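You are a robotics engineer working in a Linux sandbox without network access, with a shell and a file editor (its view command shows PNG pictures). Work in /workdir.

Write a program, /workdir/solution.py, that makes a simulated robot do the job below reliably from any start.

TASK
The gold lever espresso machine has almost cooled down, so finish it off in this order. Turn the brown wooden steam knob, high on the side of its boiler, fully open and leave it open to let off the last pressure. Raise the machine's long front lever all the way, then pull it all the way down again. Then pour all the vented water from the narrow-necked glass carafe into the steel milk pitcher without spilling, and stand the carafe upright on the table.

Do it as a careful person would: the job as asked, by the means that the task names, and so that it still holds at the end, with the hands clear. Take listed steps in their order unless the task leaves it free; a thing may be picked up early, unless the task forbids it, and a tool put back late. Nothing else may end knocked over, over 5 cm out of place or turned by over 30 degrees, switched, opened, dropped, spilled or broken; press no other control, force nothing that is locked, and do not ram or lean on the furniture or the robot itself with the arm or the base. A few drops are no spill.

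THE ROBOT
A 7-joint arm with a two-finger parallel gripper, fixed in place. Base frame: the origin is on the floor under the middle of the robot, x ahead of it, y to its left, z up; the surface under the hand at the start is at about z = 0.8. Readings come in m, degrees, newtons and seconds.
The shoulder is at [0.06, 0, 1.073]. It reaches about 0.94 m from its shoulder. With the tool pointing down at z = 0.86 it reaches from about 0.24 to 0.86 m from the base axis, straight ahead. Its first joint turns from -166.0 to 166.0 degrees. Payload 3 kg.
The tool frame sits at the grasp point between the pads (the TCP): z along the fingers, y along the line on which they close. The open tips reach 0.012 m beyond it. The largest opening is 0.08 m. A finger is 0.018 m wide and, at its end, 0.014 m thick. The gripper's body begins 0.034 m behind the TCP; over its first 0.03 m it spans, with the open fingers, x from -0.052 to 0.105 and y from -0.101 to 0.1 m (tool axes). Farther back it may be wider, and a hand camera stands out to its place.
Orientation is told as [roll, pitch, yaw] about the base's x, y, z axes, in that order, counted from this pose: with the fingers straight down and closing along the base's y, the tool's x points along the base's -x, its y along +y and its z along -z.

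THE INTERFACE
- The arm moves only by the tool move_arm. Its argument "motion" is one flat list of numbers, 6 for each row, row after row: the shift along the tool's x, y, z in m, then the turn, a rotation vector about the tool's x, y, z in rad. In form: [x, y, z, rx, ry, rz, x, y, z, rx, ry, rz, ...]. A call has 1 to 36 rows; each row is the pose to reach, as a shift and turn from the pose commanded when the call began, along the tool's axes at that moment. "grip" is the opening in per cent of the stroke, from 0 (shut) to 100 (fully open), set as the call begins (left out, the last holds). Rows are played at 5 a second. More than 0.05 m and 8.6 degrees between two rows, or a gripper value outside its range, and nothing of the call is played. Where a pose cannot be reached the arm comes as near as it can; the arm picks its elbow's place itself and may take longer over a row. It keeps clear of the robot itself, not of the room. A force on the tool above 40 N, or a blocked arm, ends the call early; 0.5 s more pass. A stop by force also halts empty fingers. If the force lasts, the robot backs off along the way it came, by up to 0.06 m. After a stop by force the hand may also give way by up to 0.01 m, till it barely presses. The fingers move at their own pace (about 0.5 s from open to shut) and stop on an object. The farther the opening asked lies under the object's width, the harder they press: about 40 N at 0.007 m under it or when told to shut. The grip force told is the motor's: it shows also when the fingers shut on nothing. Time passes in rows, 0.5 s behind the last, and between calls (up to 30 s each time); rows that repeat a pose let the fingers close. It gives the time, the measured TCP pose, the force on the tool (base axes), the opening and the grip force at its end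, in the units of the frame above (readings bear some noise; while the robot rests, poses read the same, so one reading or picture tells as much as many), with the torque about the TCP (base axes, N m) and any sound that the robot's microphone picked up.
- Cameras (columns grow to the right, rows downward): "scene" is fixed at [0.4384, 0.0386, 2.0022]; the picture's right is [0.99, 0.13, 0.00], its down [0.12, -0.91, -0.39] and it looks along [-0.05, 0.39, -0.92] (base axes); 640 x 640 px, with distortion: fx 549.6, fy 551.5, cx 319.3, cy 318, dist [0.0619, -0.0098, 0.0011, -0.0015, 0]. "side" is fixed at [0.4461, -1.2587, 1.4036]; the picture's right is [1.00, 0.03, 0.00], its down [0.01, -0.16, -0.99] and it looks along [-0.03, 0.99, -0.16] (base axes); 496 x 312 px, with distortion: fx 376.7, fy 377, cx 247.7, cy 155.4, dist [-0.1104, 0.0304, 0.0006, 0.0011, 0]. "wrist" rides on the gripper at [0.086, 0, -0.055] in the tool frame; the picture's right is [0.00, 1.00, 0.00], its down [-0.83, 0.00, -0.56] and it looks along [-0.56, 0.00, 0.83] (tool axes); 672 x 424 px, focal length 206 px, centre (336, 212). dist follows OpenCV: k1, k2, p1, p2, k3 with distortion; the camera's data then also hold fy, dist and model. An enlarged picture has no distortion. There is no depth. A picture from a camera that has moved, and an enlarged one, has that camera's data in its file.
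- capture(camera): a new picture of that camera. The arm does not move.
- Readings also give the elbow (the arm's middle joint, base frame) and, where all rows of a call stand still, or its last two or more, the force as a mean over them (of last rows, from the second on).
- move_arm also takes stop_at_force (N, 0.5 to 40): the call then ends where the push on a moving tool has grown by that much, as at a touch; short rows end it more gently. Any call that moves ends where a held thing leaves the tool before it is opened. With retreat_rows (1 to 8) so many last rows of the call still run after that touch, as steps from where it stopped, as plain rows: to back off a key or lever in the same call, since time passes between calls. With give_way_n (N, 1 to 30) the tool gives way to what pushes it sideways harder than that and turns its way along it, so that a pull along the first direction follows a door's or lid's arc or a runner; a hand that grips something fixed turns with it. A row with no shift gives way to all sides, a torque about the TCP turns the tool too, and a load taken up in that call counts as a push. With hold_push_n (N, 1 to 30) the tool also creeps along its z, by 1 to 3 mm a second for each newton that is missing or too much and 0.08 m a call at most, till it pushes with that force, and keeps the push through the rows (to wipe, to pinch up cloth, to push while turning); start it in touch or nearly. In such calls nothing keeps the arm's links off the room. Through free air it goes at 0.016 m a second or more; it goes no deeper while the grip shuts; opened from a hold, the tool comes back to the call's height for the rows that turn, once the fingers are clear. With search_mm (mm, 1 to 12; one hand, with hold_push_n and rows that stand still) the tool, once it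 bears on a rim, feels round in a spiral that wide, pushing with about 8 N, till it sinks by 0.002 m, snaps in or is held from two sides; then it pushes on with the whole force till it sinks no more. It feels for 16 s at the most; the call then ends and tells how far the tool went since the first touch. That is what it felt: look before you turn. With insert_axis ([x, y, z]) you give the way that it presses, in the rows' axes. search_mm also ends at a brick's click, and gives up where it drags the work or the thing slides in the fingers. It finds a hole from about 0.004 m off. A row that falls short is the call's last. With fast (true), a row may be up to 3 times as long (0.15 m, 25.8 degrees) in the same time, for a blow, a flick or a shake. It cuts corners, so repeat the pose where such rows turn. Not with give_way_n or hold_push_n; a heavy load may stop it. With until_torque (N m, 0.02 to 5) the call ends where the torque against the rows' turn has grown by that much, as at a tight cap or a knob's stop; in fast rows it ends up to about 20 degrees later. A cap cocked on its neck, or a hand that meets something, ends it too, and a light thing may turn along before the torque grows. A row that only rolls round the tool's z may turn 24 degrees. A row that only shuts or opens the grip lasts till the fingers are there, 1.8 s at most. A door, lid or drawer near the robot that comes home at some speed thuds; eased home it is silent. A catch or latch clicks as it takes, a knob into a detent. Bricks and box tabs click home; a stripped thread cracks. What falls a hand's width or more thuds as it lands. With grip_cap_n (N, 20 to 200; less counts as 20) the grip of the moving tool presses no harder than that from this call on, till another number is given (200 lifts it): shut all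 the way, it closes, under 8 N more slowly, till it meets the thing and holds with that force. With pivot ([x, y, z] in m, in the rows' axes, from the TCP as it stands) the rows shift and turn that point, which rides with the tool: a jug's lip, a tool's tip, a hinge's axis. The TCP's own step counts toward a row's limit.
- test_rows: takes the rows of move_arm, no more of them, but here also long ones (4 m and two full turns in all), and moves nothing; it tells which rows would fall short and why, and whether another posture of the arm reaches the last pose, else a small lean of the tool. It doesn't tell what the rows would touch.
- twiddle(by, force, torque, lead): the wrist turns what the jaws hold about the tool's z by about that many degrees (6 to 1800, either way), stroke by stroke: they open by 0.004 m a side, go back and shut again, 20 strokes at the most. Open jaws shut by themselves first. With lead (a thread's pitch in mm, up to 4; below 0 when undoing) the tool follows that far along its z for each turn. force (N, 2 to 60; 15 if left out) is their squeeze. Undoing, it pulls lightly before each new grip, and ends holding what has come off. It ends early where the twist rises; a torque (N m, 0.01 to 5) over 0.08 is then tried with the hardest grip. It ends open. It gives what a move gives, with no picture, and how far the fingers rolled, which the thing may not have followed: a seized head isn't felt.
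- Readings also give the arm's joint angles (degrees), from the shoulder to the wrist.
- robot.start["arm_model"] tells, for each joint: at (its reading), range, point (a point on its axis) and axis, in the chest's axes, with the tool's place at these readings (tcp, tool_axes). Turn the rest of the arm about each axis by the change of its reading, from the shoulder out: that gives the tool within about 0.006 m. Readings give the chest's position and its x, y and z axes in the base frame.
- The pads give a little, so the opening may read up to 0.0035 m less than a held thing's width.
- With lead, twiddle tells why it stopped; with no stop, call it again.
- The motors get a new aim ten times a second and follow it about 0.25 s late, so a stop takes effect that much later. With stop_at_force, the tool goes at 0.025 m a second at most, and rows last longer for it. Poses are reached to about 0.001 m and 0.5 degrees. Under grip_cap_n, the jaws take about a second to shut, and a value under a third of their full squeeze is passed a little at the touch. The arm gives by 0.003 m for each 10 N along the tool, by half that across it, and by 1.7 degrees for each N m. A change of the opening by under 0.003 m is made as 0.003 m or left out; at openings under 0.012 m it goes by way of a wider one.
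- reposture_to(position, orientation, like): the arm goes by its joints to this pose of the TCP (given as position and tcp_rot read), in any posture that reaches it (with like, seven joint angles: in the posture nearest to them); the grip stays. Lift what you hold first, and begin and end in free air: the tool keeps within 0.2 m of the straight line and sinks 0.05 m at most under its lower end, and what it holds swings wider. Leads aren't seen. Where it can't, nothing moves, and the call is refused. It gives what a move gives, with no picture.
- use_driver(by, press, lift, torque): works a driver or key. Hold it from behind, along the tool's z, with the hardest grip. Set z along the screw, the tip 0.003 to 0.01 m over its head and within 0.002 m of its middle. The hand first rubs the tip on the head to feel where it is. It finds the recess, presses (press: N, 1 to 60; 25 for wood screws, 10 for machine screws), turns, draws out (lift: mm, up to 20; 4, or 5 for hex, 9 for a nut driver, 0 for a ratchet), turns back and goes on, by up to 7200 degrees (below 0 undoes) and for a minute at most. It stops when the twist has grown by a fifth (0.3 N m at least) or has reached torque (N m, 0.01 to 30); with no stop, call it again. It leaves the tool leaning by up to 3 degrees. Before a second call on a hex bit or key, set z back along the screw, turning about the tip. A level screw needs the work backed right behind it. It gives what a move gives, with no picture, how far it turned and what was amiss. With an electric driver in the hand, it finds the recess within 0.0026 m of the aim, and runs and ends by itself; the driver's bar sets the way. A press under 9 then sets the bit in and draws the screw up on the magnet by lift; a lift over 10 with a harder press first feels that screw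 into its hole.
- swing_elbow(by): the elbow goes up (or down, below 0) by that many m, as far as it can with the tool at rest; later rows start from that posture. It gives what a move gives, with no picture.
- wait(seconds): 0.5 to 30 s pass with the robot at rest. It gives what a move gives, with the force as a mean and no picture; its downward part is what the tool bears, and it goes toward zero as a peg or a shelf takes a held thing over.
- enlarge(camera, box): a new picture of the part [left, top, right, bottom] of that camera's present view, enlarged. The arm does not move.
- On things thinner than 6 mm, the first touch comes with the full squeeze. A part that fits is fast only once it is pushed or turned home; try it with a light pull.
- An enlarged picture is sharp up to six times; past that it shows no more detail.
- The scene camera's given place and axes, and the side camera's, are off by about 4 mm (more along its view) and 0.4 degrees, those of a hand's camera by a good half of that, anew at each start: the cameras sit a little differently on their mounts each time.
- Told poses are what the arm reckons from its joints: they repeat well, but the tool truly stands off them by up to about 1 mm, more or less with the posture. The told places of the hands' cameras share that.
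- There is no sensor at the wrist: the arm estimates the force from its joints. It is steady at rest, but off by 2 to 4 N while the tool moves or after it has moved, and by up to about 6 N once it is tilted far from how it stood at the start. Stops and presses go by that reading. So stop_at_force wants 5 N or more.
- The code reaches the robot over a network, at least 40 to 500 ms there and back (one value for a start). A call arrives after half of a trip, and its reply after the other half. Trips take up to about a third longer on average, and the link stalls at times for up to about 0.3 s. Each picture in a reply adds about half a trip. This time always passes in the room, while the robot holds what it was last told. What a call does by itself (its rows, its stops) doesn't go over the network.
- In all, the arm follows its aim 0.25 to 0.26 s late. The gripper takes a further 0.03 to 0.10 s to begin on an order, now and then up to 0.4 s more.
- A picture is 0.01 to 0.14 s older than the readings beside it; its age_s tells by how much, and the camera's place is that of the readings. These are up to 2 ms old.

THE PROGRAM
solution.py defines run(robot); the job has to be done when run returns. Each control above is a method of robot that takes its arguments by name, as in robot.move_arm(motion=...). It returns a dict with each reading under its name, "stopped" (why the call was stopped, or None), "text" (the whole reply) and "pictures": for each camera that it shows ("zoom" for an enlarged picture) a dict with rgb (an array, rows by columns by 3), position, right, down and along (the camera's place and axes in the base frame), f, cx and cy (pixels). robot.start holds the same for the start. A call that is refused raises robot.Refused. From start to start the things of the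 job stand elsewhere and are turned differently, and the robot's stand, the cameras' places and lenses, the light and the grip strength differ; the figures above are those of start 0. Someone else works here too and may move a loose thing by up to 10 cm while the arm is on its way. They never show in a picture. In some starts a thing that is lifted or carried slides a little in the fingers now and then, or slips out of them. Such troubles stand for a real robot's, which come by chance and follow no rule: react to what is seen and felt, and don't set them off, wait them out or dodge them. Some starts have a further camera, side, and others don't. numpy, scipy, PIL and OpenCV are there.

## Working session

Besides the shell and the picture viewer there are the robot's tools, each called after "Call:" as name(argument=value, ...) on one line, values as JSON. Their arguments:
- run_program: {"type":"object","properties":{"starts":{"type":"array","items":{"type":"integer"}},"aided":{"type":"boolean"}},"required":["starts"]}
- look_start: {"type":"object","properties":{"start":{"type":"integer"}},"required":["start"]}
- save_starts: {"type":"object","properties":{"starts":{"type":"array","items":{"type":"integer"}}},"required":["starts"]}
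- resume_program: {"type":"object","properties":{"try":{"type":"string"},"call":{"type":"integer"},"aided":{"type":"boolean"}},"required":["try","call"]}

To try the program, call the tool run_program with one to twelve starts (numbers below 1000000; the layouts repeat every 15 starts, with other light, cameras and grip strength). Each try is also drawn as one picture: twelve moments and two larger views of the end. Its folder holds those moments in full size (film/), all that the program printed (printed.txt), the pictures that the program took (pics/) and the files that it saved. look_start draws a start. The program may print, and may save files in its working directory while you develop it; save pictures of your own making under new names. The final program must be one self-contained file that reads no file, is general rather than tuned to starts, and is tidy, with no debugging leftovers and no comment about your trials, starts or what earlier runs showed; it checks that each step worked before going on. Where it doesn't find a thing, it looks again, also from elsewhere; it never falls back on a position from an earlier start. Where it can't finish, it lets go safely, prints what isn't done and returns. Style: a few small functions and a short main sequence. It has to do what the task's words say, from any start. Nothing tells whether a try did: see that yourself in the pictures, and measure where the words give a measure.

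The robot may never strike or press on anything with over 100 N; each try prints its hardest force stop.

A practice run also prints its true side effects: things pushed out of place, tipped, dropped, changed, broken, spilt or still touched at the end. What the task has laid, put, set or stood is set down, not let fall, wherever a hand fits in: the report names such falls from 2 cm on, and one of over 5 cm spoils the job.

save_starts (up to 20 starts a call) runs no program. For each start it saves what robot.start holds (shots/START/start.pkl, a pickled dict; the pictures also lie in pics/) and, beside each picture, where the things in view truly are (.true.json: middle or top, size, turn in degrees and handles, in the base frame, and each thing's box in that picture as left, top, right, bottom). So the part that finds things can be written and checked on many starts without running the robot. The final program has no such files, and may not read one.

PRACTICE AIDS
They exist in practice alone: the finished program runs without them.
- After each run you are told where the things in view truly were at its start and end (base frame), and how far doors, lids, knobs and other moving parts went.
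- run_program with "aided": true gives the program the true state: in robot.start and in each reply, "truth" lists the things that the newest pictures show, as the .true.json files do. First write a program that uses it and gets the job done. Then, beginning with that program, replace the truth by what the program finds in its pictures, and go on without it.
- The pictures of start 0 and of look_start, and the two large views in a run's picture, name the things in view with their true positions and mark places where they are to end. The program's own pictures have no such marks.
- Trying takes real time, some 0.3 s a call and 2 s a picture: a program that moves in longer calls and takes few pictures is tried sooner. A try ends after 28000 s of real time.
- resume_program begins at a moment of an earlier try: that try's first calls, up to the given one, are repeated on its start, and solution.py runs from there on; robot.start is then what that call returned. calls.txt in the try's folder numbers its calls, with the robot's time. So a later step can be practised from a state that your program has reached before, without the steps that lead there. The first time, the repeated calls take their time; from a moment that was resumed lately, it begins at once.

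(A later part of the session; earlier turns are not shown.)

```bash
cd /workdir && sed -n 1,480p solution.py
```

```text
"""Vent the lever espresso machine, work its lever, and pour the carafe into the milk pitcher.

Poses are 4 x 4 matrices in the base frame; lengths are in m and angles in degrees, joint angles in rad.
"""
import warnings
from collections import namedtuple

import cv2
import numpy as np
from scipy import ndimage
from scipy.spatial.transform import Rotation

X, Y, Z = np.eye(3)
TABLE, REACH, CELL, TRIES = 0.8, 1.15, 0.005, 4
TOOL_DOWN = np.diag([-1.0, 1.0, -1.0])
CAMERA_PLACE, CAMERA_SIGHT = np.array([0.086, 0, -0.055]), np.array([-0.563, 0, 0.8265])

# The machine in its own frame: origin on the table under the boiler, lever along -x, knob along -y.
# Its bulk is given as capsules: two ends and a radius.
MACHINE_TOP = 0.32
KNOB, KNOB_WIDTH, KNOB_TRAVEL, KNOB_LOBE = np.array([0, -0.121, 0.228]), 0.039, 120, 60
LEVER_PIVOT = np.array([-0.091, 0, 0.278])
LEVER_DROOP, LEVER_TRAVEL, LEVER_HOLD, HANDLE_WIDTH = 8, 62, 0.297, 0.03
LEVER_BULK = [((-0.09, 0, 0.278), (-0.40, 0, 0.236), 0.018)]
KNOB_BULK = [((0, -0.05, 0.228), (0, -0.115, 0.228), 0.024),         # valve and knob
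             ((-0.01, -0.08, 0.21), (-0.067, -0.138, 0.191), 0.008),  # steam wand
             ((-0.067, -0.138, 0.191), (-0.083, -0.148, 0.118), 0.006)]
BODY_BULK = [((0, 0, 0.03), (0, 0, 0.255), 0.064),                   # boiler
             ((-0.12, 0, 0.16), (-0.12, 0, 0.25), 0.045),            # group head
             ((-0.12, 0, 0.15), (-0.218, 0.117, 0.142), 0.014),      # portafilter
             ((-0.008, 0.097, 0.2), (-0.008, 0.097, 0.305), 0.035),  # gauge
             ((0.05, 0, -0.06), (-0.2, 0, -0.06), 0.14)]             # base and drip tray

# The vessels, each with its origin on the table under its axis. The carafe's bulk is given as balls.
CARAFE_RIM, CARAFE_BELLY, CARAFE_TOP, NECK, NECK_WIDTH = 0.0355, 0.042, 0.14, 0.106, 0.061
CARAFE_BULK = np.array(
    [(0, 0, z, r) for z, r in ((0.04, CARAFE_BELLY), (0.06, 0.04), (0.085, 0.035), (0.11, 0.03))]
    + [(r * np.cos(a), r * np.sin(a), z, s) for a in np.arange(12) * np.pi / 6
       for r, z, s in ((0.033, 0.137, 0.004), (0.027, 0.011, 0.012))])
PITCHER_RIM, PITCHER_TOP, PITCHER_WITH_HANDLE = 0.0363, 0.095, 0.076
CLUTTER_TOP, FIRST_LIFT, CARRY_HEIGHT, LIP_GAP = 0.09, 0.03, 0.15, 0.008

# The carafe's tilts on the way to a pour: from FIRST_LOOK on, the hand's camera shows the pitcher.
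TILTS, FIRST_LOOK = np.array([0, 10, 20, 30, 40, 50, 58, 66, 74, 82, 90, 98, 107, 116, 125]), 5

# The robot's own column and post as capsules, and the hand as balls (x, y, z, radius) in the tool frame.
ROBOT_BULK = [((0.06, 0, 0.7), (0.06, 0, 1.09), 0.11), ((-0.16, 0.18, 0.7), (-0.16, 0.18, 1.6), 0.04)]
HAND_BULK = np.array(
    [(0, y, -0.055, 0.024) for y in np.linspace(-0.08, 0.08, 7)]
    + [(0, y, -0.088, 0.03) for y in (-0.07, 0, 0.075)]
    + [(0, s * y, z, 0.013) for s in (-1, 1) for y, z in ((0.036, 0.003), (0.046, -0.02))]
    + [(-0.038, 0, -0.063, 0.021), (0.092, 0, -0.066, 0.022), (0, -0.06, -0.128, 0.036)]
    + [(0, 0, z, 0.048) for z in (-0.14, -0.19, -0.24)])
NO_LOAD = np.zeros((0, 4))


class Trouble(Exception):
    """A step did not work."""


def require(holds, trouble):
    if not holds:
        raise Trouble(trouble)


# ---------------------------------------------------------------- geometry

def unit(v):
    return np.asarray(v, float) / np.linalg.norm(v, axis=-1, keepdims=True)


def pose(place=(0, 0, 0), axes=np.eye(3)):
    place, axes = np.asarray(place, float), np.asarray(axes, float)
    out = np.zeros(np.broadcast_shapes(place.shape[:-1], axes.shape[:-2]) + (4, 4))
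    out[..., :3, :3], out[..., :3, 3], out[..., 3, 3] = axes, place, 1
    return out


def turn(axis, degrees):
    vectors = np.multiply.outer(np.radians(degrees), unit(axis))
    return pose(axes=Rotation.from_rotvec(vectors.reshape(-1, 3)).as_matrix().reshape(vectors.shape + (3,)))


def facing(z, x):
    """The orientation with this z axis and its x axis as near as can be to x."""
    y = unit(np.cross(z, x))
    return pose(axes=np.column_stack([np.cross(y, unit(z)), y, unit(z)]))


def carried(frames, points):
    """Points given in a frame (or in each of many frames), in the base frame."""
    points = np.asarray(points, float)
    if points.ndim == 1:
        return frames[..., :3, :3] @ points + frames[..., :3, 3]
    return points @ np.swapaxes(frames[..., :3, :3], -1, -2) + frames[..., None, :3, 3]


def within(frame, points):
    """Points given in the base frame, in another frame."""
    return carried(np.linalg.inv(frame), points)


def distance(first, second):
    return np.linalg.norm(first[:3, 3] - second[:3, 3])


def bearing(vectors):
    return np.degrees(np.arctan2(vectors[..., 1], vectors[..., 0]))


def line(start, end, step=0.04, angle=7.0):
    """Poses from just after start to end, at most step and angle apart."""
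    spin = Rotation.from_matrix(end[:3, :3] @ start[:3, :3].T)
    count = max(1, int(np.ceil(max(distance(start, end) / step, np.degrees(spin.magnitude()) / angle))))
    parts = np.arange(1, count + 1)[:, None] / count
    axes = Rotation.from_rotvec(parts * spin.as_rotvec()).as_matrix() @ start[:3, :3]
    return list(pose(start[:3, 3] + parts * (end - start)[:3, 3], axes))


def table_grid(around, reach, step):
    steps = np.arange(-reach, reach, step)
    x, y = np.meshgrid(around[0] + steps, around[1] + steps)
    return np.stack([x, y, np.full_like(x, TABLE)], -1)


def capsule_gap(points, start, end, radius):
    start, span = np.asarray(start), np.subtract(end, start)
    along = np.clip((points - start) @ span / (span @ span), 0, 1)
    return np.linalg.norm(points - start - along[..., None] * span, axis=-1) - radius


def column_gap(aside, above):
    """Distance from an upright column, for points that far outside its outline and over its top."""
    return np.hypot(np.maximum(aside, 0), np.maximum(above, 0)) + np.minimum(np.maximum(aside, above), 0)


# ---------------------------------------------------------------- pictures

class View:
    """A picture with its camera and a map of its edges' directions."""

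    def __init__(self, camera, picture, offset):
        self.camera, self.picture, self.rgb, self.maps = camera, picture, picture["rgb"], {}
        self.axes = Rotation.from_matrix(np.transpose([picture[key] for key in ("right", "down", "along")])).as_matrix()
        self.eye = picture["position"] + offset

    def pixels(self, points):
        """Where points of the base frame show, as column + 1j * row."""
        x, y, z = np.moveaxis((points - self.eye) @ self.axes, -1, 0)
        flat = (x + 1j * y) / np.maximum(z, 1e-3)
        if "dist" in self.picture:
            k1, k2, p1, p2, _ = self.picture["dist"]
            square, skew = np.minimum(np.abs(flat) ** 2, 2), p2 + 1j * p1
            flat = flat * (1 + k1 * square + k2 * square ** 2 + 2 * (flat * skew.conjugate()).real) + skew * square
        column = self.picture["cx"] - 0.5 + self.picture["f"] * flat.real
        return column + 1j * (self.picture["cy"] - 0.5 + self.picture.get("fy", self.picture["f"]) * flat.imag)

    def shows(self, points):
        pixels, (rows, columns) = self.pixels(points), self.rgb.shape[:2]
        return (pixels.real > 0) & (pixels.real < columns - 1) & (pixels.imag > 0) & (pixels.imag < rows - 1)

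    def scale(self, point):
        """Pixels for each metre at a point."""
        return self.picture["f"] / max(0.02, (point - self.eye) @ self.axes[:, 2])

    def sifted(self, sift, point):
        """The same view with its picture passed through a sift, which is told how wide a thin line is at point."""
        width = 2 * int(np.ceil(min(0.0025 * self.scale(point), 12))) + 1
        rgb = sift(self.rgb, cv2.getStructuringElement(cv2.MORPH_ELLIPSE, (width, width)))
        return View(self.camera, dict(self.picture, position=self.eye, rgb=rgb), 0)

    def edges(self, blur):
        """For each pixel, its edge's doubled direction as a vector of length 0 (no edge) to 1."""
        if not self.maps:
            image = cv2.GaussianBlur(np.sqrt(self.rgb.astype(np.float32) + 8), (0, 0), 0.8)
            across, down = (cv2.Sobel(image, -1, *order, scale=1 / 8) for order in ((1, 0), (0, 1)))
            energy = (across ** 2 + down ** 2).sum(-1)
            doubled = np.stack([(down ** 2 - across ** 2).sum(-1), -2 * (across * down).sum(-1)], -1)
            self.maps["sharp"] = doubled / (energy + max(0.02, 12 * np.median(energy)))[..., None]
        level = round(2 * np.log2(np.clip(blur, 0.7, 23)))
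        if level not in self.maps:
            self.maps[level] = cv2.GaussianBlur(self.maps["sharp"], (0, 0), 2 ** (level / 2))
        return self.maps[level]

    def match(self, frames, outline, blur):
        """For each frame, how well an outline given in it lies on the edges (0 to 1), within blur pixels."""
        start, end = (self.pixels(carried(frames, outline[:, i])) for i in (0, 1))
        found, way = sample(self.edges(blur), (start + end) / 2), end - start + 1e-9
        return ((found[..., 0] + 1j * found[..., 1]) * way.conj() / way).real.mean(-1)


def sample(image, pixels):
    """An image's values at pixels; zero outside it."""
    flat = np.resize(pixels.astype(np.complex64).ravel(), (pixels.size // 1024 + 1, 1024))
    values = cv2.remap(image, flat.view(np.float32).reshape(-1, 1024, 2), None, cv2.INTER_LINEAR)
    return values.reshape((-1,) + image.shape[2:])[:pixels.size].reshape(pixels.shape + image.shape[2:])


def everything(rgb, _):
    return rgb


def dark_lines(rgb, brush):
    brightness = np.log(rgb[..., :2].sum(-1, dtype=np.float32) + 20)
    return np.dstack([200 * cv2.morphologyEx(brightness, cv2.MORPH_BLACKHAT, brush)] * 3)


def grey_patches(rgb, brush):
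    red, _, blue = cv2.split(cv2.GaussianBlur(rgb.astype(np.float32), (0, 0), 0.7) + 8)
    return np.dstack([255 * cv2.morphologyEx(np.minimum(blue / red, 1), cv2.MORPH_OPEN, brush)] * 3)


def fit(view, shape, guess, spread, blur):
    """The frame near guess in which a shape lies best on the view's edges, and how well it does.

    spread tells how far the guess may be off, along and about its own axes; blur is the first tolerance in m.
    """
    def frames(moves):
        moves = moves * spread
        return guess @ pose(moves[:, :3], Rotation.from_rotvec(moves[:, 3:], degrees=True).as_matrix())

    outline = shape(within(guess, view.eye))
    blur = blur * view.scale(carried(guess, outline.mean((0, 1))))
    random, best, cover = np.random.default_rng(0), np.zeros(6), np.diag(np.sign(spread))
    for step in range(14):
        moves = np.vstack([best, random.multivariate_normal(best, cover, 160 if step else 640)])
        scores = view.match(frames(moves), outline, blur * 0.75 ** step)
        order = np.argsort(-scores * (1 - 0.002 * (moves ** 2).sum(1)))[:20]
        best = moves[order[0]]
        cover = 0.15 * cover + 0.85 * (moves[order] - best).T @ (moves[order] - best) / len(order)
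    return frames(best[None])[0], scores[order[0]]


# ---------------------------------------------------------------- shapes
# A shape gives, for a camera's place in its frame, its outline as short pieces (pairs of points).

def pieces(corners, step=1.0):
    corners = np.asarray(corners, float)
    points = np.vstack([np.linspace(a, b, int(np.ceil(np.linalg.norm(b - a) / step)) + 1)[:-1]
                        for a, b in zip(corners, corners[1:])] + [corners[-1]])
    return np.stack([points[:-1], points[1:]], 1)


def ring(radius, height, count=40):
    """A level ring; radius is one number, or count + 1 of them from -180 to 180 degrees."""
    angles = np.linspace(-np.pi, np.pi, count + 1)
    return pieces(np.column_stack([radius * np.cos(angles), radius * np.sin(angles), np.full(count + 1, height)]))


def rod(start, end, radii, eye, step):
    """Both sides of a round rod."""
    ends = np.array([start, end], float)
    aside = np.outer(radii, unit(np.cross(ends[1] - ends[0], eye - ends[0])))
    return np.vstack([pieces(ends + aside, step), pieces(ends - aside, step)])


def finger_shape(_):
    """The open fingers and the palm's edge, in the tool frame."""
    edges = [[(8.8, 39.8, 8.7), (8.8, 54.5, 9.3), (8.8, 54.7, -5.6), (9.8, 66.2, -22.7), (10.5, 65.3, -33.9)],
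             [(8.8, 49.5, 9.3), (8.8, 49.1, -6.1), (-8.8, 49.1, -5.6), (-9.5, 56.3, -21.3)],
             [(8.8, 39.9, -6.1), (8.8, 49.1, -6.1), (9.8, 58, -22.7)], [(18, 0, -35.9), (18, 30, -35.9)]]
    finger = np.vstack([pieces(corners, 3) for corners in edges]) / 1000
    return np.vstack([finger, finger * (1, -1, 1)])


def lever_shape(eye):
    """The lever's rod and wooden handle, along -x from its pivot."""
    return np.vstack([rod((-0.11, 0, 0), (-0.214, 0, 0), (0.0055, 0.0055), eye, 0.01),
                      rod((-0.216, 0, 0), (-0.312, 0, 0), (0.0098, 0.0145), eye, 0.006)])


def machine_shape(eye):
    """The lowered lever, the drip tray's grate, the base, the boiler with its dome, and the valve."""
    lever = pose(LEVER_PIVOT) @ turn(Y, -LEVER_DROOP)
    grate = [(-0.068, -0.09, 0.033), (-0.242, -0.09, 0.029), (-0.242, 0.09, 0.029), (-0.068, 0.09, 0.033)]
    foot = [(-0.06, -0.098, 0.008), (-0.248, -0.098, 0.008), (-0.248, 0.098, 0.008), (-0.06, 0.098, 0.008)]
    return np.vstack([carried(lever, lever_shape(within(lever, eye)))[::2],
                      pieces(grate + grate[:1], 0.015), pieces(foot, 0.025), ring(0.058, 0.245, 24),
                      pieces([(0.06, -0.1, 0.04), (-0.05, -0.1, 0.04)], 0.02), ring(0.019, 0.308, 8),
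                      rod((0, 0, 0.06), (0, 0, 0.23), (0.055, 0.055), eye, 0.025),
                      rod((0, -0.06, 0.228), (0, -0.1, 0.228), (0.007, 0.007), eye, 0.01)])


def knob_shape(eye):
    """The six-lobed knob on its y axis: the inner edge of the flanks that show, and the outer edge of the rest."""
    edge = carried(turn(X, 90), ring(0.0197 + 0.0018 * np.cos(np.linspace(0, 12 * np.pi, 97)), 0, 96))
    shows = (np.cross(Y, edge[:, 1] - edge[:, 0]) * (eye - edge[:, 0])).sum(1) > 0
    return edge + np.where(shows, 0.008, -0.0057)[:, None, None] * Y


def carafe_shape(eye):
    """Both sides of the carafe's rounded rim, which shows as a dark line."""
    rim = ring(0.0347, CARAFE_TOP - 0.0005)
    aside = 0.0013 * unit(np.cross(rim[:, 1] - rim[:, 0], eye - rim.mean(1)))[:, None]
    return np.vstack([rim + aside, rim - aside])


def pitcher_shape(eye):
    """The pitcher's rim with its spout along x, and the top of its handle."""
    spout = 0.0105 * np.exp(-(np.linspace(-180, 180, 61) / 13.7) ** 2)
    return np.vstack([ring(PITCHER_RIM + spout, PITCHER_TOP, 60),
                      rod((-0.039, 0, 0.085), (-0.064, 0, 0.085), (0.0035, 0.0035), eye, 0.004)])


# A thing on the table: its shape, the sift that brings it out, the point and width to enlarge,
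# the steps of the search for it, and the least match that counts.
Thing = namedtuple("Thing", "name shape sift middle size step yaw_step least")
MACHINE = Thing("espresso machine", machine_shape, everything, (-0.17, 0, 0.15), 0.6, 0.02, 6, 0.33)
CARAFE = Thing("carafe", carafe_shape, dark_lines, CARAFE_TOP * Z, 0.16, 0.005, 360, 0.35)
PITCHER = Thing("milk pitcher", pitcher_shape, grey_patches, PITCHER_TOP * Z, 0.18, 0.006, 30, 0.6)


# ---------------------------------------------------------------- the arm

class Arm:
    """The robot's controls in terms of poses, its cameras, and a model of its joints."""

    def __init__(self, robot):
        self.robot, self.reading, self.mount = robot, robot.start, np.zeros(3)
        self.aim = self.measured()
        model = robot.start["arm_model"]
        chest = pose(robot.start["chest position"], np.transpose(robot.start["chest axes"]))
        self.rest = np.radians(model["at"])
        self.low, self.high = np.radians(model["range"]).T
        self.points, self.axes = carried(chest, model["point"]), unit(model["axis"]) @ chest[:3, :3].T
        self.tool = chest @ pose(model["tcp"], Rotation.from_matrix(np.transpose(model["tool_axes"])).as_matrix())

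    def measured(self):
        axes = Rotation.from_euler("xyz", self.reading["tcp_rot"], degrees=True).as_matrix()
        return pose(self.reading["position"], axes @ TOOL_DOWN)

    def joints(self):
        return np.radians(self.reading["joint angles"])

    def play(self, poses, **options):
        """Play poses as rows; returns why they were cut short, or None."""
        for first in range(0, len(poses), 36):
            rows = np.linalg.inv(self.aim) @ np.array(poses[first:first + 36])
            motion = np.hstack([rows[:, :3, 3], Rotation.from_matrix(rows[:, :3, :3]).as_rotvec()])
            self.reading = self.robot.move_arm(motion=motion.ravel().tolist(), **options)
            self.aim = self.aim @ rows[-1]
            if self.reading["stopped"] or "out of reach" in self.reading["text"]:
                self.aim = self.measured()
                return self.reading["stopped"] or "out of reach"
        return None

    def go(self, *waypoints, step=0.04, angle=7.0, **options):
        """Move through free air along straight lines, and make sure that the tool arrives."""
        poses = [self.aim]
        for waypoint in waypoints:
            poses += line(poses[-1], waypoint, step, angle)
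        stopped = self.play(poses[1:], **options)
        if not stopped and distance(self.aim, self.measured()) > 0.003:
            self.aim = self.measured()
            stopped = self.play(line(self.aim, poses[-1], step, angle), **options)
        require(not stopped, f"the arm was stopped ({stopped})")
        require(distance(self.aim, self.measured()) < 0.006, "the arm fell short")

    def feel(self, poses):
        """Step through poses that lie close together until something pushes back; tells whether it did."""
        way, pushes = unit((poses[-1] - poses[0])[:3, 3]), []
        for goal in poses:
            stopped = self.play(line(self.aim, goal) + [goal] * 2)
            pushes.append(-way @ self.reading["ft_force"])
            if stopped or pushes[-1] - np.quantile(pushes, 0.25) > 5:
                return True
        return False

    def grip(self, opening):
        self.play([self.aim] * 5, grip=opening)

    def holds(self, width):
        """Whether the fingers press on something of about that width."""
        return self.reading["finger_force"] > 10 and abs(self.reading["width"] - width) < 0.014

    def back_off(self, opening, length):
        """Open the fingers and draw the hand straight back."""
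        self.grip(opening)
        self.play(line(self.aim, self.aim @ pose(-length * Z), 0.02))

    def swing(self, goal):
        """Go to a posture along the straight line in joint space."""
        start = self.joints()
        count = int(np.ceil(np.abs(goal - start).max() / np.radians(60)))
        for posture in np.linspace(start, goal, count + 1)[1:]:
            tool = self.forward(posture[None])[0][0]
            with warnings.catch_warnings():
                warnings.simplefilter("ignore")  # in gimbal lock the angles are not unique, but still right
                angles = Rotation.from_matrix(tool[:3, :3] @ TOOL_DOWN).as_euler("xyz", degrees=True)
            self.reading = self.robot.reposture_to(position=tool[:3, 3].tolist(), orientation=angles.tolist(),
                                                   like=np.degrees(posture).tolist())
            self.aim = self.measured() if self.reading["stopped"] else tool
            require(not self.reading["stopped"], f"the arm was stopped ({self.reading['stopped']})")

    def view(self, camera, picture):
        return View(camera, picture, self.measured()[:3, :3] @ self.mount * (camera == "wrist"))

    def look(self, camera="wrist"):
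        return self.view(camera, self.robot.capture(camera=camera)["pictures"][camera])

    def zoom(self, view, point, size):
        """An enlarged view of a field that wide around a point."""
        limits, pixel = np.array(view.rgb.shape[1::-1]), view.pixels(point)
        half = min(size * view.scale(point), limits.min()) / 2
        middle = np.clip([pixel.real, pixel.imag], half, limits - half)
        box = np.concatenate([middle - half, middle + half]).round().astype(int).tolist()
        return self.view(view.camera, self.robot.enlarge(camera=view.camera, box=box)["pictures"]["zoom"])

    def calibrate(self):
        """Find how far the hand's camera sits off its told place, from where it shows the open fingers."""
        self.grip(100)
        self.mount = np.zeros(3)
        fingers, score = fit(self.look(), finger_shape, self.measured(), [0.003] * 3 + [0] * 3, 0.002)
        require(score > 0.35, "the hand's camera does not show the fingers")
        self.mount = -within(self.measured(), fingers[:3, 3])

    def forward(self, joints):
        """Tool poses, and the joints' points and axes, for many postures."""
        frame, points, axes = np.tile(np.eye(4), (len(joints), 1, 1)), [], []
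        for point, axis, angles in zip(self.points, self.axes, np.degrees(joints - self.rest).T):
            points.append(carried(frame, point))
            axes.append(frame[:, :3, :3] @ axis)
            frame = frame @ (pose(point) @ turn(axis, angles) @ pose(-point))
        return frame @ self.tool, np.stack(points, 1), np.stack(axes, 1)

    def inverse(self, joints, goals, rounds):
        """Postures that bring the tool toward goals with the least joint motion, and what is left over."""
        for _ in range(rounds):
            tool, points, axes = self.forward(joints)
            spin = Rotation.from_matrix(goals[..., :3, :3] @ tool[:, :3, :3].transpose(0, 2, 1)).as_rotvec()
            error = np.hstack([goals[..., :3, 3] - tool[:, :3, 3], 0.3 * spin])
            rates = np.concatenate([np.cross(axes, tool[:, None, :3, 3] - points), 0.3 * axes], 2)
            damped = rates.transpose(0, 2, 1) @ rates + 3e-4 * np.eye(6)
            step = (rates @ np.linalg.solve(damped, error[..., None]))[..., 0]
            step /= np.maximum(1, np.abs(step).max(1, keepdims=True) / 0.4)
            joints = np.clip(joints + step, self.low, self.high)
        return joints, np.linalg.norm(error, axis=1)

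    def balls(self, joints, load=NO_LOAD):
        """Centres and radii of balls that cover the forearm, the hand and its load, for many postures."""
        tool, points, axes = self.forward(joints)
        elbow, wrist, forearm, side = points[:, 3], points[:, 4], axes[:, 4], axes[:, 5]
        links = [elbow, wrist - 0.26 * forearm, wrist - 0.13 * forearm + 0.06 * side, wrist, wrist + 0.075 * side]
        hand = np.vstack([HAND_BULK, load])
        centres = np.concatenate([np.stack(links, 1), carried(tool, hand[:, :3])], 1)
        return centres, np.concatenate([[0.09, 0.065, 0.06, 0.055, 0.057], hand[:, 3]])


# ---------------------------------------------------------------- planning

class Room:
    """What the arm has to keep clear of. Until the machine is found, that is everything below its top."""

    def __init__(self, machine, bulk=BODY_BULK + KNOB_BULK + LEVER_BULK):
        self.floor, self.capsules, self.pitcher, self.clutter = TABLE + MACHINE_TOP, ROBOT_BULK, None, None
        if machine is not None:
            self.floor = TABLE
            self.capsules = ROBOT_BULK + [(carried(machine, a), carried(machine, b), r) for a, b, r in bulk]

    def cost(self, centres, radii):
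        """For each posture, how much its balls crowd things; from 50 on it is ruled out."""
        height = centres[..., 2] - self.floor
        gap = (np.min([capsule_gap(centres, *capsule) for capsule in self.capsules], 0) - radii).min(-1)
        cost = shortfall(gap, 0.04) + 100 * (gap < 0.003) + 100 * shortfall((height - radii).min(-1), 0.025)
        if self.pitcher is not None:
            aside = np.linalg.norm(centres[..., :2] - self.pitcher[:2, 3], axis=-1) - PITCHER_WITH_HANDLE
            cost += 100 * shortfall((column_gap(aside, height - PITCHER_TOP) - radii).min(-1), 0.005)
        if self.clutter is not None:
            cells = np.clip(np.round((centres[..., :2] + REACH) / CELL).astype(int), 0, len(self.clutter) - 1)
            aside = self.clutter[cells[..., 1], cells[..., 0]]
            cost += shortfall((column_gap(aside, height - CLUTTER_TOP) - radii).min(-1), 0.02)
        return cost


def shortfall(value, wanted):
    return np.maximum(0, 1 - value / wanted) ** 2


def rehearse(arm, room, joints, paths, load=NO_LOAD):
    """Follow many paths in the model, each from its posture; returns their costs and last postures."""
```

```bash
cd /workdir && sed -n 480,1000p solution.py
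```

```text
    """Follow many paths in the model, each from its posture; returns their costs and last postures."""
    joints = np.array(np.broadcast_to(joints, (len(paths), 7)))
    worst, effort = np.zeros(len(paths)), np.zeros(len(paths))
    for goals in np.swapaxes(paths, 0, 1):
        live = np.flatnonzero(worst < 50)
        if not len(live):
            break
        reached, error = arm.inverse(joints[live], goals[live], 4)
        margin = np.minimum(reached - arm.low, arm.high - reached).min(1)
        cost = room.cost(*arm.balls(reached, load)) + 5 * shortfall(margin, np.radians(15)) + 100 * (error > 0.002)
        worst[live] = np.maximum(worst[live], cost)
        effort[live] += 0.3 * ((reached - joints[live]) ** 2).sum(1)
        joints[live] = reached
    return np.where(worst < 50, worst + effort, np.inf), joints


def entries(arm, room, paths, tries):
    """Clear ways to get to the paths and follow them, best first: path number, first posture, cost, last posture."""
    which = np.repeat(np.arange(len(paths)), tries)
    seeds = np.random.default_rng(0).uniform(arm.low, arm.high, (len(which), 7))
    seeds[::3] = arm.joints() + 0.4 * (seeds[::3] - arm.joints())
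    seeds[::tries] = arm.joints()
    first, error = arm.inverse(seeds, paths[which, 0], 30)
    cost, last = rehearse(arm, room, first, paths[which])
    way = first - arm.joints()
    crowding = [room.cost(*arm.balls(arm.joints() + part * way)) for part in np.linspace(0.1, 1, 12)]
    cost += np.max(crowding, 0) + 0.1 * np.linalg.norm(way, axis=1) + 100 * (error > 0.001)
    order = np.argsort(cost)[:np.sum(cost < 50)]
    require(len(order), "the arm finds no clear way")
    return which[order], first[order], cost[order], last[order]


def begin(arm, room, paths):
    """Go to the start of the path that the arm can follow best, in the posture that suits it."""
    rise(arm)
    arm.swing(entries(arm, room, np.array(paths), 60)[1][0])


def rise(arm):
    """Take the hand straight up until it is above everything on the table."""
    centres, radii = arm.balls(arm.joints()[None])
    lowest = (centres[0, :, 2] - radii)[-len(HAND_BULK):].min()
    if lowest < TABLE + MACHINE_TOP:
        arm.play(line(arm.aim, pose((TABLE + MACHINE_TOP + 0.03 - lowest) * Z) @ arm.aim))


# ---------------------------------------------------------------- finding things

def candidates(view, thing, around, reach):
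    """The likeliest frames of a thing that stands within reach of a place and is seen from above, best first."""
    places = table_grid(around, reach, thing.step).reshape(-1, 3)
    places = places[np.linalg.norm((places - around)[:, :2], axis=1) < reach]
    middles = places + thing.middle[2] * Z
    places = places[view.shows(middles) & (unit(view.eye - middles) @ Z > 0.5)]
    if not len(places):
        return
    outline, yaws = thing.shape(np.array([-0.3, 0, 1.2]))[::2], np.arange(0, 360, thing.yaw_step)
    middle = np.median(places, 0) + thing.middle[2] * Z
    view, blur = view.sifted(thing.sift, middle), 0.35 * thing.step * view.scale(middle)
    scores = np.array([view.match(pose(places), carried(turn(Z, yaw), outline), blur) for yaw in yaws])
    for _ in range(4):
        yaw, place = np.unravel_index(scores.argmax(), scores.shape)
        yield pose(places[place]) @ turn(Z, yaws[yaw])
        scores[:, np.linalg.norm(places - places[place], axis=1) < 4 * thing.step] = -1


def settle(view, thing, guess):
    """The thing's frame near a guess, whichever way it is turned, and how well it matches."""
    view = view.sifted(thing.sift, carried(guess, thing.middle))
    spread, blur = [0.6 * thing.step] * 2 + [0, 0, 0, thing.yaw_step % 360 / 2], 0.35 * thing.step
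    frame, _ = fit(view, thing.shape, guess, spread, blur)
    turns = frame @ turn(Z, np.arange(0, 360, thing.yaw_step / 3))
    best = view.match(turns, thing.shape(within(frame, view.eye)), 3).argmax()
    return fit(view, thing.shape, turns[best], spread, blur)


def spot(arm, view, thing, around=np.zeros(3), reach=REACH):
    """The thing's frame, if the view shows it within reach of a place and an enlarged picture bears that out."""
    for guess in candidates(view, thing, around, reach):
        frame, score = settle(arm.zoom(view, carried(guess, thing.middle), thing.size), thing, guess)
        if score > thing.least:
            return frame
    return None


def see_again(view, thing, frame):
    """A thing's frame, shifted to where a close view shows it; it is trouble if it has been moved far."""
    guesses = [frame, *candidates(view, thing, frame[:3, 3], 0.12)]
    seen, score = max((settle(view, thing, guess) for guess in guesses), key=lambda found: found[1])
    require(score > 0.8 * thing.least and distance(seen, frame) < 0.02, f"the {thing.name} is not where it was")
    return pose(seen[:3, 3], frame[:3, :3])


def look_down(arm, room, target):
    """Bring the hand's camera high over a target, or as near to that as is easy, and look at it."""
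    outward = unit(target * (1, 1, 0))
    eye = np.clip(target @ outward, 0.42, 0.6) * outward + (TABLE + 0.54) * Z
    to_tool = facing(CAMERA_SIGHT, X).T @ pose(-CAMERA_PLACE)
    begin(arm, room, [[pose(eye) @ facing(target - eye, carried(turn(Z, roll), -outward)) @ to_tool]
                      for roll in range(0, 360, 45)])
    return arm.look()


def outlooks(arm, room):
    """Views of the table: the fixed camera's, then both cameras' with the hand at one place after another."""
    yield arm.look("scene")
    for swivel in (0, 40, -40, 80, -80):
        yield look_down(arm, room, carried(turn(Z, swivel), (0.65, 0, TABLE)))
        yield arm.look("scene")


def find(arm, room, thing):
    """A thing's frame, borne out by a look from above it, and both cameras' views with the hand there."""
    for view in outlooks(arm, room):
        rough = spot(arm, view, thing)
        if rough is not None:
            above = look_down(arm, room, carried(rough, thing.middle))
            frame = spot(arm, above, thing, rough[:3, 3], 0.13)
            if frame is not None:
                return frame, [above, arm.look("scene")]
    raise Trouble(f"the {thing.name} is nowhere to be seen")


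def bare_table(view, cells, near):
    """Which cells show in the colour that the table has at the near ones."""
    colours = np.log(sample(cv2.GaussianBlur(view.rgb, (0, 0), 0.8), view.pixels(cells)) + 10.0)
    shows = view.shows(cells)
    reddish = shows & near & (colours[..., 0] - colours[..., 1] > 0.4)
    if not reddish.any():
        return reddish
    off = colours - np.median(colours[reddish], 0)
    brighter = off.mean(-1)
    return shows & (np.linalg.norm(off - brighter[..., None], axis=-1) < 0.2) & (np.abs(brighter) < 0.7)


def clutter_map(views, carafe):
    """For each cell of the table, how far it is to the nearest thing but the carafe that may be in the hand's way."""
    cells = table_grid((0, 0), REACH, CELL) + 0.045 * Z
    aside = np.linalg.norm(cells[..., :2] - carafe[:2, 3], axis=-1)
    bare = np.any([bare_table(view, cells, aside < 0.3) for view in views], 0) | (aside < CARAFE_BELLY + 0.008)
    parts, _ = ndimage.label(ndimage.binary_opening(bare, iterations=2))
    table = parts == np.bincount(parts[parts > 0]).argmax()
    hull = cv2.convexHull(np.argwhere(table)[:, ::-1].astype(np.int32))
    inside = ndimage.binary_erosion(cv2.fillConvexPoly(np.zeros(bare.shape, np.uint8), hull, 1), iterations=2)
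    return CELL * ndimage.distance_transform_edt(~ndimage.binary_opening(inside & ~bare, np.ones((5, 5))))


# ---------------------------------------------------------------- the knob

def knob_hold(knob, pitch):
    """The pose that pinches the knob's rim from above its front, camera outward, clear of the steam wand."""
    return knob @ pose(-0.004 * Y) @ turn(Y, pitch) @ turn(Z, 12) @ facing(X, -Y) @ pose(-0.006 * Z)


def steepest_pitch(arm, knob):
    """The steepest pitch at which the knob can be held without stretching the arm fully."""
    length = np.linalg.norm(arm.points[[1, 4]] - arm.points[3], axis=1).sum()
    wrist = within(arm.tool, arm.points[4])
    for pitch in range(60, 44, -1):
        shoulder = within(knob_hold(knob, pitch), arm.points[1])
        if np.hypot(shoulder[2] - wrist[2], np.hypot(*shoulder[:2]) - np.hypot(*wrist[:2])) < length - 0.007:
            return pitch
    return 44


class Knob:
    """The steam knob, and how far it has been seen to turn from shut."""

    def __init__(self):
        self.angle = 0

    def see(self, arm, knob, spread):
        """Follow its turn by its lobes, which are all alike; returns its place with the machine's axes."""
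        close = arm.zoom(arm.look(), knob[:3, 3], 0.08)
        fits = [fit(close, knob_shape, knob @ turn(-Y, angle), [spread] * 3 + [0, 7, 0], 0.002)
                for angle in (0, 20, 40)]
        frame, score = max(fits, key=lambda found: found[1])
        require(score > 0.5, "the steam knob is not where it was seen")
        self.angle += (bearing(frame[:3, 0] @ knob[:3, [0, 2]]) - self.angle + 20) % KNOB_LOBE - 20
        return pose(frame[:3, 3], knob[:3, :3])

    def turn(self, arm, knob, steep):
        """Turn it stroke by stroke, with longer ones where it slips, until it is seen to be fully open and stay so."""
        farthest, idle = self.angle, 0
        while idle == 0 or self.angle < KNOB_TRAVEL - 2:
            require(idle < 5, "the steam knob sticks")
            length = np.clip(KNOB_TRAVEL + 5 - self.angle + 2 * idle, 8, max(9, steep - 38) + idle)
            arm.grip(0)
            require(arm.holds(KNOB_WIDTH), "the fingers missed the steam knob")
            arm.play([knob_hold(knob, steep - part) for part in np.linspace(0, length, 16)], until_torque=0.7)
            arm.grip(63)
            arm.go(knob_hold(knob, steep), angle=4)
            self.see(arm, knob, 0.001)
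            farthest, idle = (self.angle, 0) if self.angle > farthest + 1.5 else (farthest, idle + 1)

    def open(self, arm, machine):
        """Open it fully; returns the machine's frame as it was seen from close by."""
        knob = machine @ pose(KNOB)
        steep = steepest_pitch(arm, knob)
        way = [knob_hold(knob, steep) @ pose(-back * Z) for back in (0.2, 0.15, 0.1, 0.05, 0)]
        begin(arm, Room(machine, BODY_BULK + LEVER_BULK), [way + [knob_hold(knob, steep - 13)]])
        arm.go(way[1], grip=63)
        machine, score = fit(arm.look(), machine_shape, machine, [0.008, 0.008, 0.003, 0, 0, 1], 0.005)
        require(score > MACHINE.least, "the machine is not where it was seen")
        try:
            arm.go(knob_hold(machine @ pose(KNOB), steep) @ pose(-0.045 * Z))
            knob = self.see(arm, machine @ pose(KNOB), 0.004)
            steep = steepest_pitch(arm, knob)
            arm.go(knob_hold(knob, steep), step=0.005, stop_at_force=10)
            self.turn(arm, knob, steep)
        finally:
            arm.back_off(63, 0.15)
        return knob @ pose(-KNOB)


# ---------------------------------------------------------------- the lever

def lever_frame(machine, angle):
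    return machine @ pose(LEVER_PIVOT) @ turn(Y, angle - LEVER_DROOP)


def lever_hold(machine, angle):
    """The pose that holds the lever's handle when the lever is raised by angle."""
    handle = carried(lever_frame(machine, angle), -LEVER_HOLD * X)
    pitch = 52 + 14 * angle / LEVER_TRAVEL
    return pose(handle, machine[:3, :3]) @ turn(Y, pitch) @ facing(X, -Z) @ pose(-0.0035 * Z)


def reach_lever(arm, machine):
    """Bring the hand before the lever; returns the machine's frame, turned about the knob as seen from there."""
    way = [lever_hold(machine, 0) @ pose(-back * Z) for back in (0.16, 0.12, 0.08, 0.04)]
    arc = [lever_hold(machine, angle) for angle in np.linspace(0, LEVER_TRAVEL + 2, 9)]
    begin(arm, Room(machine, BODY_BULK + KNOB_BULK), [way + arc])
    arm.go(way[2], grip=80)
    knob, score = fit(arm.look(), lambda eye: machine_shape(eye + KNOB) - KNOB, machine @ pose(KNOB),
                      [0, 0.001, 0, 0, 0, 1], 0.002)
    require(score > MACHINE.least, "the machine is not where it was seen")
    return knob @ pose(-KNOB)


def see_lever(arm, machine):
    """The lever's angle, seen by the hand's camera from before its handle."""
    view, angles = arm.look(), np.arange(-3, LEVER_TRAVEL + 3, 0.25)
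    frames = lever_frame(machine, angles)
    scores = [view.match(frame, lever_shape(within(frame, view.eye)), 1.5) for frame in frames]
    require(max(scores) > 0.25, "the lever is not to be seen")
    return angles[np.argmax(scores)]


def move_lever(arm, machine, start, end):
    """Take the held lever from start to the stop at end; tells whether that stop was felt."""
    way = np.sign(end - start)
    arc = [lever_hold(machine, angle) for angle in np.linspace(start, end - 2 * way, 24)]
    last = [lever_hold(machine, end + way * over) for over in np.arange(-1.75, 3, 0.25)]
    return arm.holds(HANDLE_WIDTH) and not arm.play(arc) and arm.feel(last) and arm.holds(HANDLE_WIDTH)


def work_lever(arm, machine):
    """Raise the lever to its upper stop, pull it to its lower one, and see that it stays there."""
    angle, stops = 0, [LEVER_TRAVEL, 0]
    for _ in range(3):
        arm.go(lever_hold(machine, angle) @ pose(-0.08 * Z))
        try:
            arm.go(lever_hold(machine, angle), step=0.015)
            arm.grip(0)
            while stops and move_lever(arm, machine, angle, stops[0]):
                angle = stops.pop(0)
        finally:
            arm.back_off(80, 0.08)
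        angle = see_lever(arm, machine)
        if not stops and angle < 4:
            return
        stops = stops or [0]
    raise Trouble("the lever does not come to its stop")


# ---------------------------------------------------------------- planning the pour

NECK_HOLD = pose(NECK * Z) @ facing(X, Z) @ pose(-0.002 * Z)


def load_of(hold):
    """The carafe's balls in the tool frame, where hold is the tool's pose in the carafe's frame."""
    return np.column_stack([within(hold, CARAFE_BULK[:, :3]), CARAFE_BULK[:, 3]])


def tipping(side, hold):
    """The carafe's poses at TILTS, tipped toward side with its lip low over a pitcher at the origin."""
    balls = np.vstack([HAND_BULK, load_of(hold)])
    tipped = pose((-0.016, 0, 0)) @ turn(Y, TILTS) @ pose((-CARAFE_RIM, 0, -CARAFE_TOP)) @ turn(Z, -side)
    centres = carried(tipped @ hold, balls[:, :3])
    aside = np.maximum(0, np.linalg.norm(centres[..., :2], axis=-1) - PITCHER_WITH_HANDLE)
    overlap = (balls[:, 3] + LIP_GAP) ** 2 - aside ** 2
    needed = np.where(overlap > 0, np.sqrt(np.abs(overlap)) - centres[..., 2], 0).max(1)
    wanted = np.interp(TILTS, [0, TILTS[FIRST_LOOK], 75], [CARAFE_TOP + CARRY_HEIGHT - PITCHER_TOP, 0.11, 0.018])
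    heights = np.maximum(np.maximum.accumulate(needed[::-1])[::-1], wanted)
    return turn(Z, side) @ pose(np.outer(PITCHER_TOP + heights, Z)) @ tipped


def glide(start, place, spin):
    """Straight paths from poses to places, turning about the vertical by spin on the way."""
    parts = np.linspace(0, 1, 14)
    places = start[..., None, :3, 3] + parts[:, None] * (place - start[..., :3, 3])[..., None, :]
    return pose(places, turn(Z, np.multiply.outer(spin, parts))[..., :3, :3] @ start[..., None, :3, :3])


def plan_pour(arm, room, joints, starts, costs, hold):
    """The best carry and pour from any of several poses of the lifted carafe: its number, the spin and the side."""
    start, spin = (a.ravel() for a in np.meshgrid(np.arange(len(starts)), np.arange(-180, 181, 15), indexing="ij"))
    frames = pose(room.pitcher[:3, 3]) @ turn(Z, bearing(starts[start, :3, 0]) + spin)
    carries = glide(starts[start], carried(frames, CARRY_HEIGHT * Z - 0.02 * X), spin)
    cost, there = rehearse(arm, room, joints[start], carries @ hold, load_of(hold))
    cost += costs[start]
    good, plans = np.argsort(cost)[:250], []
    for side in (-75, -62, -48, 48, 62, 75):
        shape = tipping(side, hold)
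        fall = np.interp(90, TILTS, carried(shape @ turn(Z, side), (CARAFE_RIM, 0, CARAFE_TOP))[:, 2]) - PITCHER_TOP
        total = cost[good] + rehearse(arm, room, there[good], frames[good, None] @ shape @ hold, load_of(hold))[0]
        best = good[total.argmin()]
        plans.append((total.min() + 15 * fall + 2 * np.cos(np.radians(side)), start[best], spin[best], side))
    require(np.isfinite(min(plans)[0]), "the arm finds no clear way to pour into the pitcher")
    return min(plans)[1:]


def way_in(stand):
    """The poses by which the hand comes down behind the carafe and then moves in to its neck."""
    behind = [pose(up * Z) @ stand @ NECK_HOLD @ pose(-0.075 * Z) for up in (0.3, 0.225, 0.15, 0.075, 0)]
    return behind + [stand @ NECK_HOLD @ pose(-0.035 * Z), stand @ NECK_HOLD]


def plan_hold(arm, room, carafe):
    """The carafe's frame, turned the way that the hand should come in, and the posture to begin with."""
    stands = carafe @ turn(Z, np.arange(0, 360, 15))
    which, first, cost, last = entries(arm, room, np.array([way_in(stand) for stand in stands]), 40)
    unlike = [i for i in range(len(which))
              if not np.any((which[:i] == which[i]) & (np.abs(last[:i] - last[i]).max(1) < 0.7))][:50]
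    lifts = pose(np.outer(np.linspace(0.05, CARRY_HEIGHT, 3), Z)) @ stands[which[unlike], None]
    lift_cost, lifted = rehearse(arm, room, last[unlike], lifts @ NECK_HOLD)
    best = unlike[plan_pour(arm, room, lifted, lifts[:, -1], cost[unlike] + lift_cost, NECK_HOLD)[0]]
    return stands[which[best]], first[best]


# ---------------------------------------------------------------- the pour

class Load:
    """The carafe in the hand: how it sits there, and the poses that it has passed since it left its stand."""

    def __init__(self, arm, stand):
        self.arm, self.hold, self.stand, self.trail = arm, NECK_HOLD, stand, []

    def follow(self, view):
        """See how it has slid, or clearly swung, in the fingers; tells whether the view shows it there."""
        def shape(eye):
            return within(self.hold, carafe_shape(carried(self.hold, eye)))

        tool = self.arm.measured()
        slid, swung = (fit(view, shape, tool, [0.005, 0.0005, 0.002, 0, swing, 0], 0.003) for swing in (0, 7))
        seen, score = swung if swung[1] > slid[1] + 0.06 else slid
        if score > CARAFE.least:
            self.hold = self.hold @ np.linalg.inv(seen) @ tool
        return score > CARAFE.least

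    def check(self):
        """Make sure that it is still held; returns the view that shows it."""
        view = self.arm.look()
        require(self.arm.holds(NECK_WIDTH) and self.follow(view), "the carafe is not in the fingers as it should be")
        return view

    def move(self, poses, **pace):
        self.arm.go(*(poses @ self.hold), **pace)
        self.trail += list(poses)
        return self.check()

    def lift(self, slack):
        """Take it by its neck and lift it, unless it slides by more than slack; tells whether it is up."""
        self.arm.go(self.stand @ NECK_HOLD, step=0.01)
        self.arm.grip(0)
        self.check()
        for height in (FIRST_LIFT, CARRY_HEIGHT):
            self.move(pose([height * Z]) @ self.stand, step=0.015)
            if distance(self.hold, NECK_HOLD) > slack:
                return False
        return True

    def put_back(self):
        """Bring it back the way it came, lower it until the table is felt, and let go gently."""
        self.arm.go(*(passed @ self.hold for passed in self.trail[::-1]), step=0.03, angle=5.5)
        unsure = 0.006 if self.follow(self.arm.look()) else FIRST_LIFT
        steps = pose(np.outer(np.arange(unsure, -0.02, -0.001), Z)) @ self.stand @ self.hold
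        self.arm.go(steps[0], step=0.005)
        require(self.arm.feel(steps[1:]), "the table is not felt under the carafe")
        for opening in np.linspace(self.arm.reading["width"] / 0.0008 + 4, 100, 5):
            self.arm.grip(opening)


def pour(arm, room, load):
    """Carry the lifted carafe to the pitcher, and tip it slowly until it is empty."""
    lifted = load.trail[-1]
    _, spin, side = plan_pour(arm, room, arm.joints()[None], lifted[None], np.zeros(1), load.hold)
    over = pose(room.pitcher[:3, 3], lifted[:3, :3]) @ turn(Z, spin)
    load.move(glide(lifted, (over @ tipping(side, load.hold))[0, :3, 3], spin)[1:], step=0.025, angle=5)
    view = load.move(over @ tipping(side, load.hold)[1:FIRST_LOOK + 1], step=0.015, angle=5.5)
    for stage in range(FIRST_LOOK + 1, len(TILTS)):
        if TILTS[stage] < 90:
            over = see_again(view, PITCHER, over)
        view = load.move(over @ tipping(side, load.hold)[[stage]], step=0.004, angle=1)
    arm.reading = arm.robot.wait(seconds=2)


def handle_carafe(arm, room, stand, slack):
    """Take the carafe, pour if it sits firmly in the fingers, and see it stand again; tells whether it poured."""
    for stage in (2, 3, 4):
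        arm.go(way_in(stand)[stage], step=0.03, grip=100)
        stand = see_again(arm.look(), CARAFE, stand)
    load = Load(arm, stand)
    try:
        firm = load.lift(slack)
        if firm:
            pour(arm, room, load)
    finally:
        if arm.holds(NECK_WIDTH):
            load.put_back()
        arm.back_off(100, 0.075)
    arm.go(way_in(stand)[3])
    see_again(arm.look(), CARAFE, stand)
    return firm


def empty_carafe(arm, machine):
    """Find both vessels and pour the one into the other, with a new grip where the carafe slides."""
    room = Room(machine)
    room.pitcher, views = find(arm, room, PITCHER)
    carafe, more_views = find(arm, room, CARAFE)
    room.clutter = clutter_map(views + more_views, carafe)
    stand, posture = plan_hold(arm, room, carafe)
    arm.swing(posture)
    poured = any(handle_carafe(arm, room, stand, slack) for slack in (0.01, 0.01, 0.023))
    require(poured, "the carafe keeps sliding in the fingers")


# ---------------------------------------------------------------- the job

def attempt(step, arm, machine=None):
    """Do a step; where it goes wrong with the hand free, look for everything anew and try again."""
    for tried in range(TRIES):
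        try:
            if tried or machine is None:
                arm.calibrate()
                machine, _ = find(arm, Room(machine), MACHINE)
            return step(arm, machine)
        except (Trouble, arm.robot.Refused):
            if tried == TRIES - 1 or arm.holds(NECK_WIDTH):
                raise


def run(robot):
    arm = Arm(robot)
    undone = ["opening the steam knob", "raising and lowering the lever", "pouring and setting down the carafe"]
    try:
        machine = attempt(Knob().open, arm)
        undone.pop(0)
        machine = attempt(reach_lever, arm, machine)
        work_lever(arm, machine)
        undone.pop(0)
        attempt(empty_carafe, arm, machine)
    except (Trouble, robot.Refused) as trouble:
        print(f"Gave up: {trouble}. Not done: {'; '.join(undone)}.")
    if not arm.holds(NECK_WIDTH):
        rise(arm)
```

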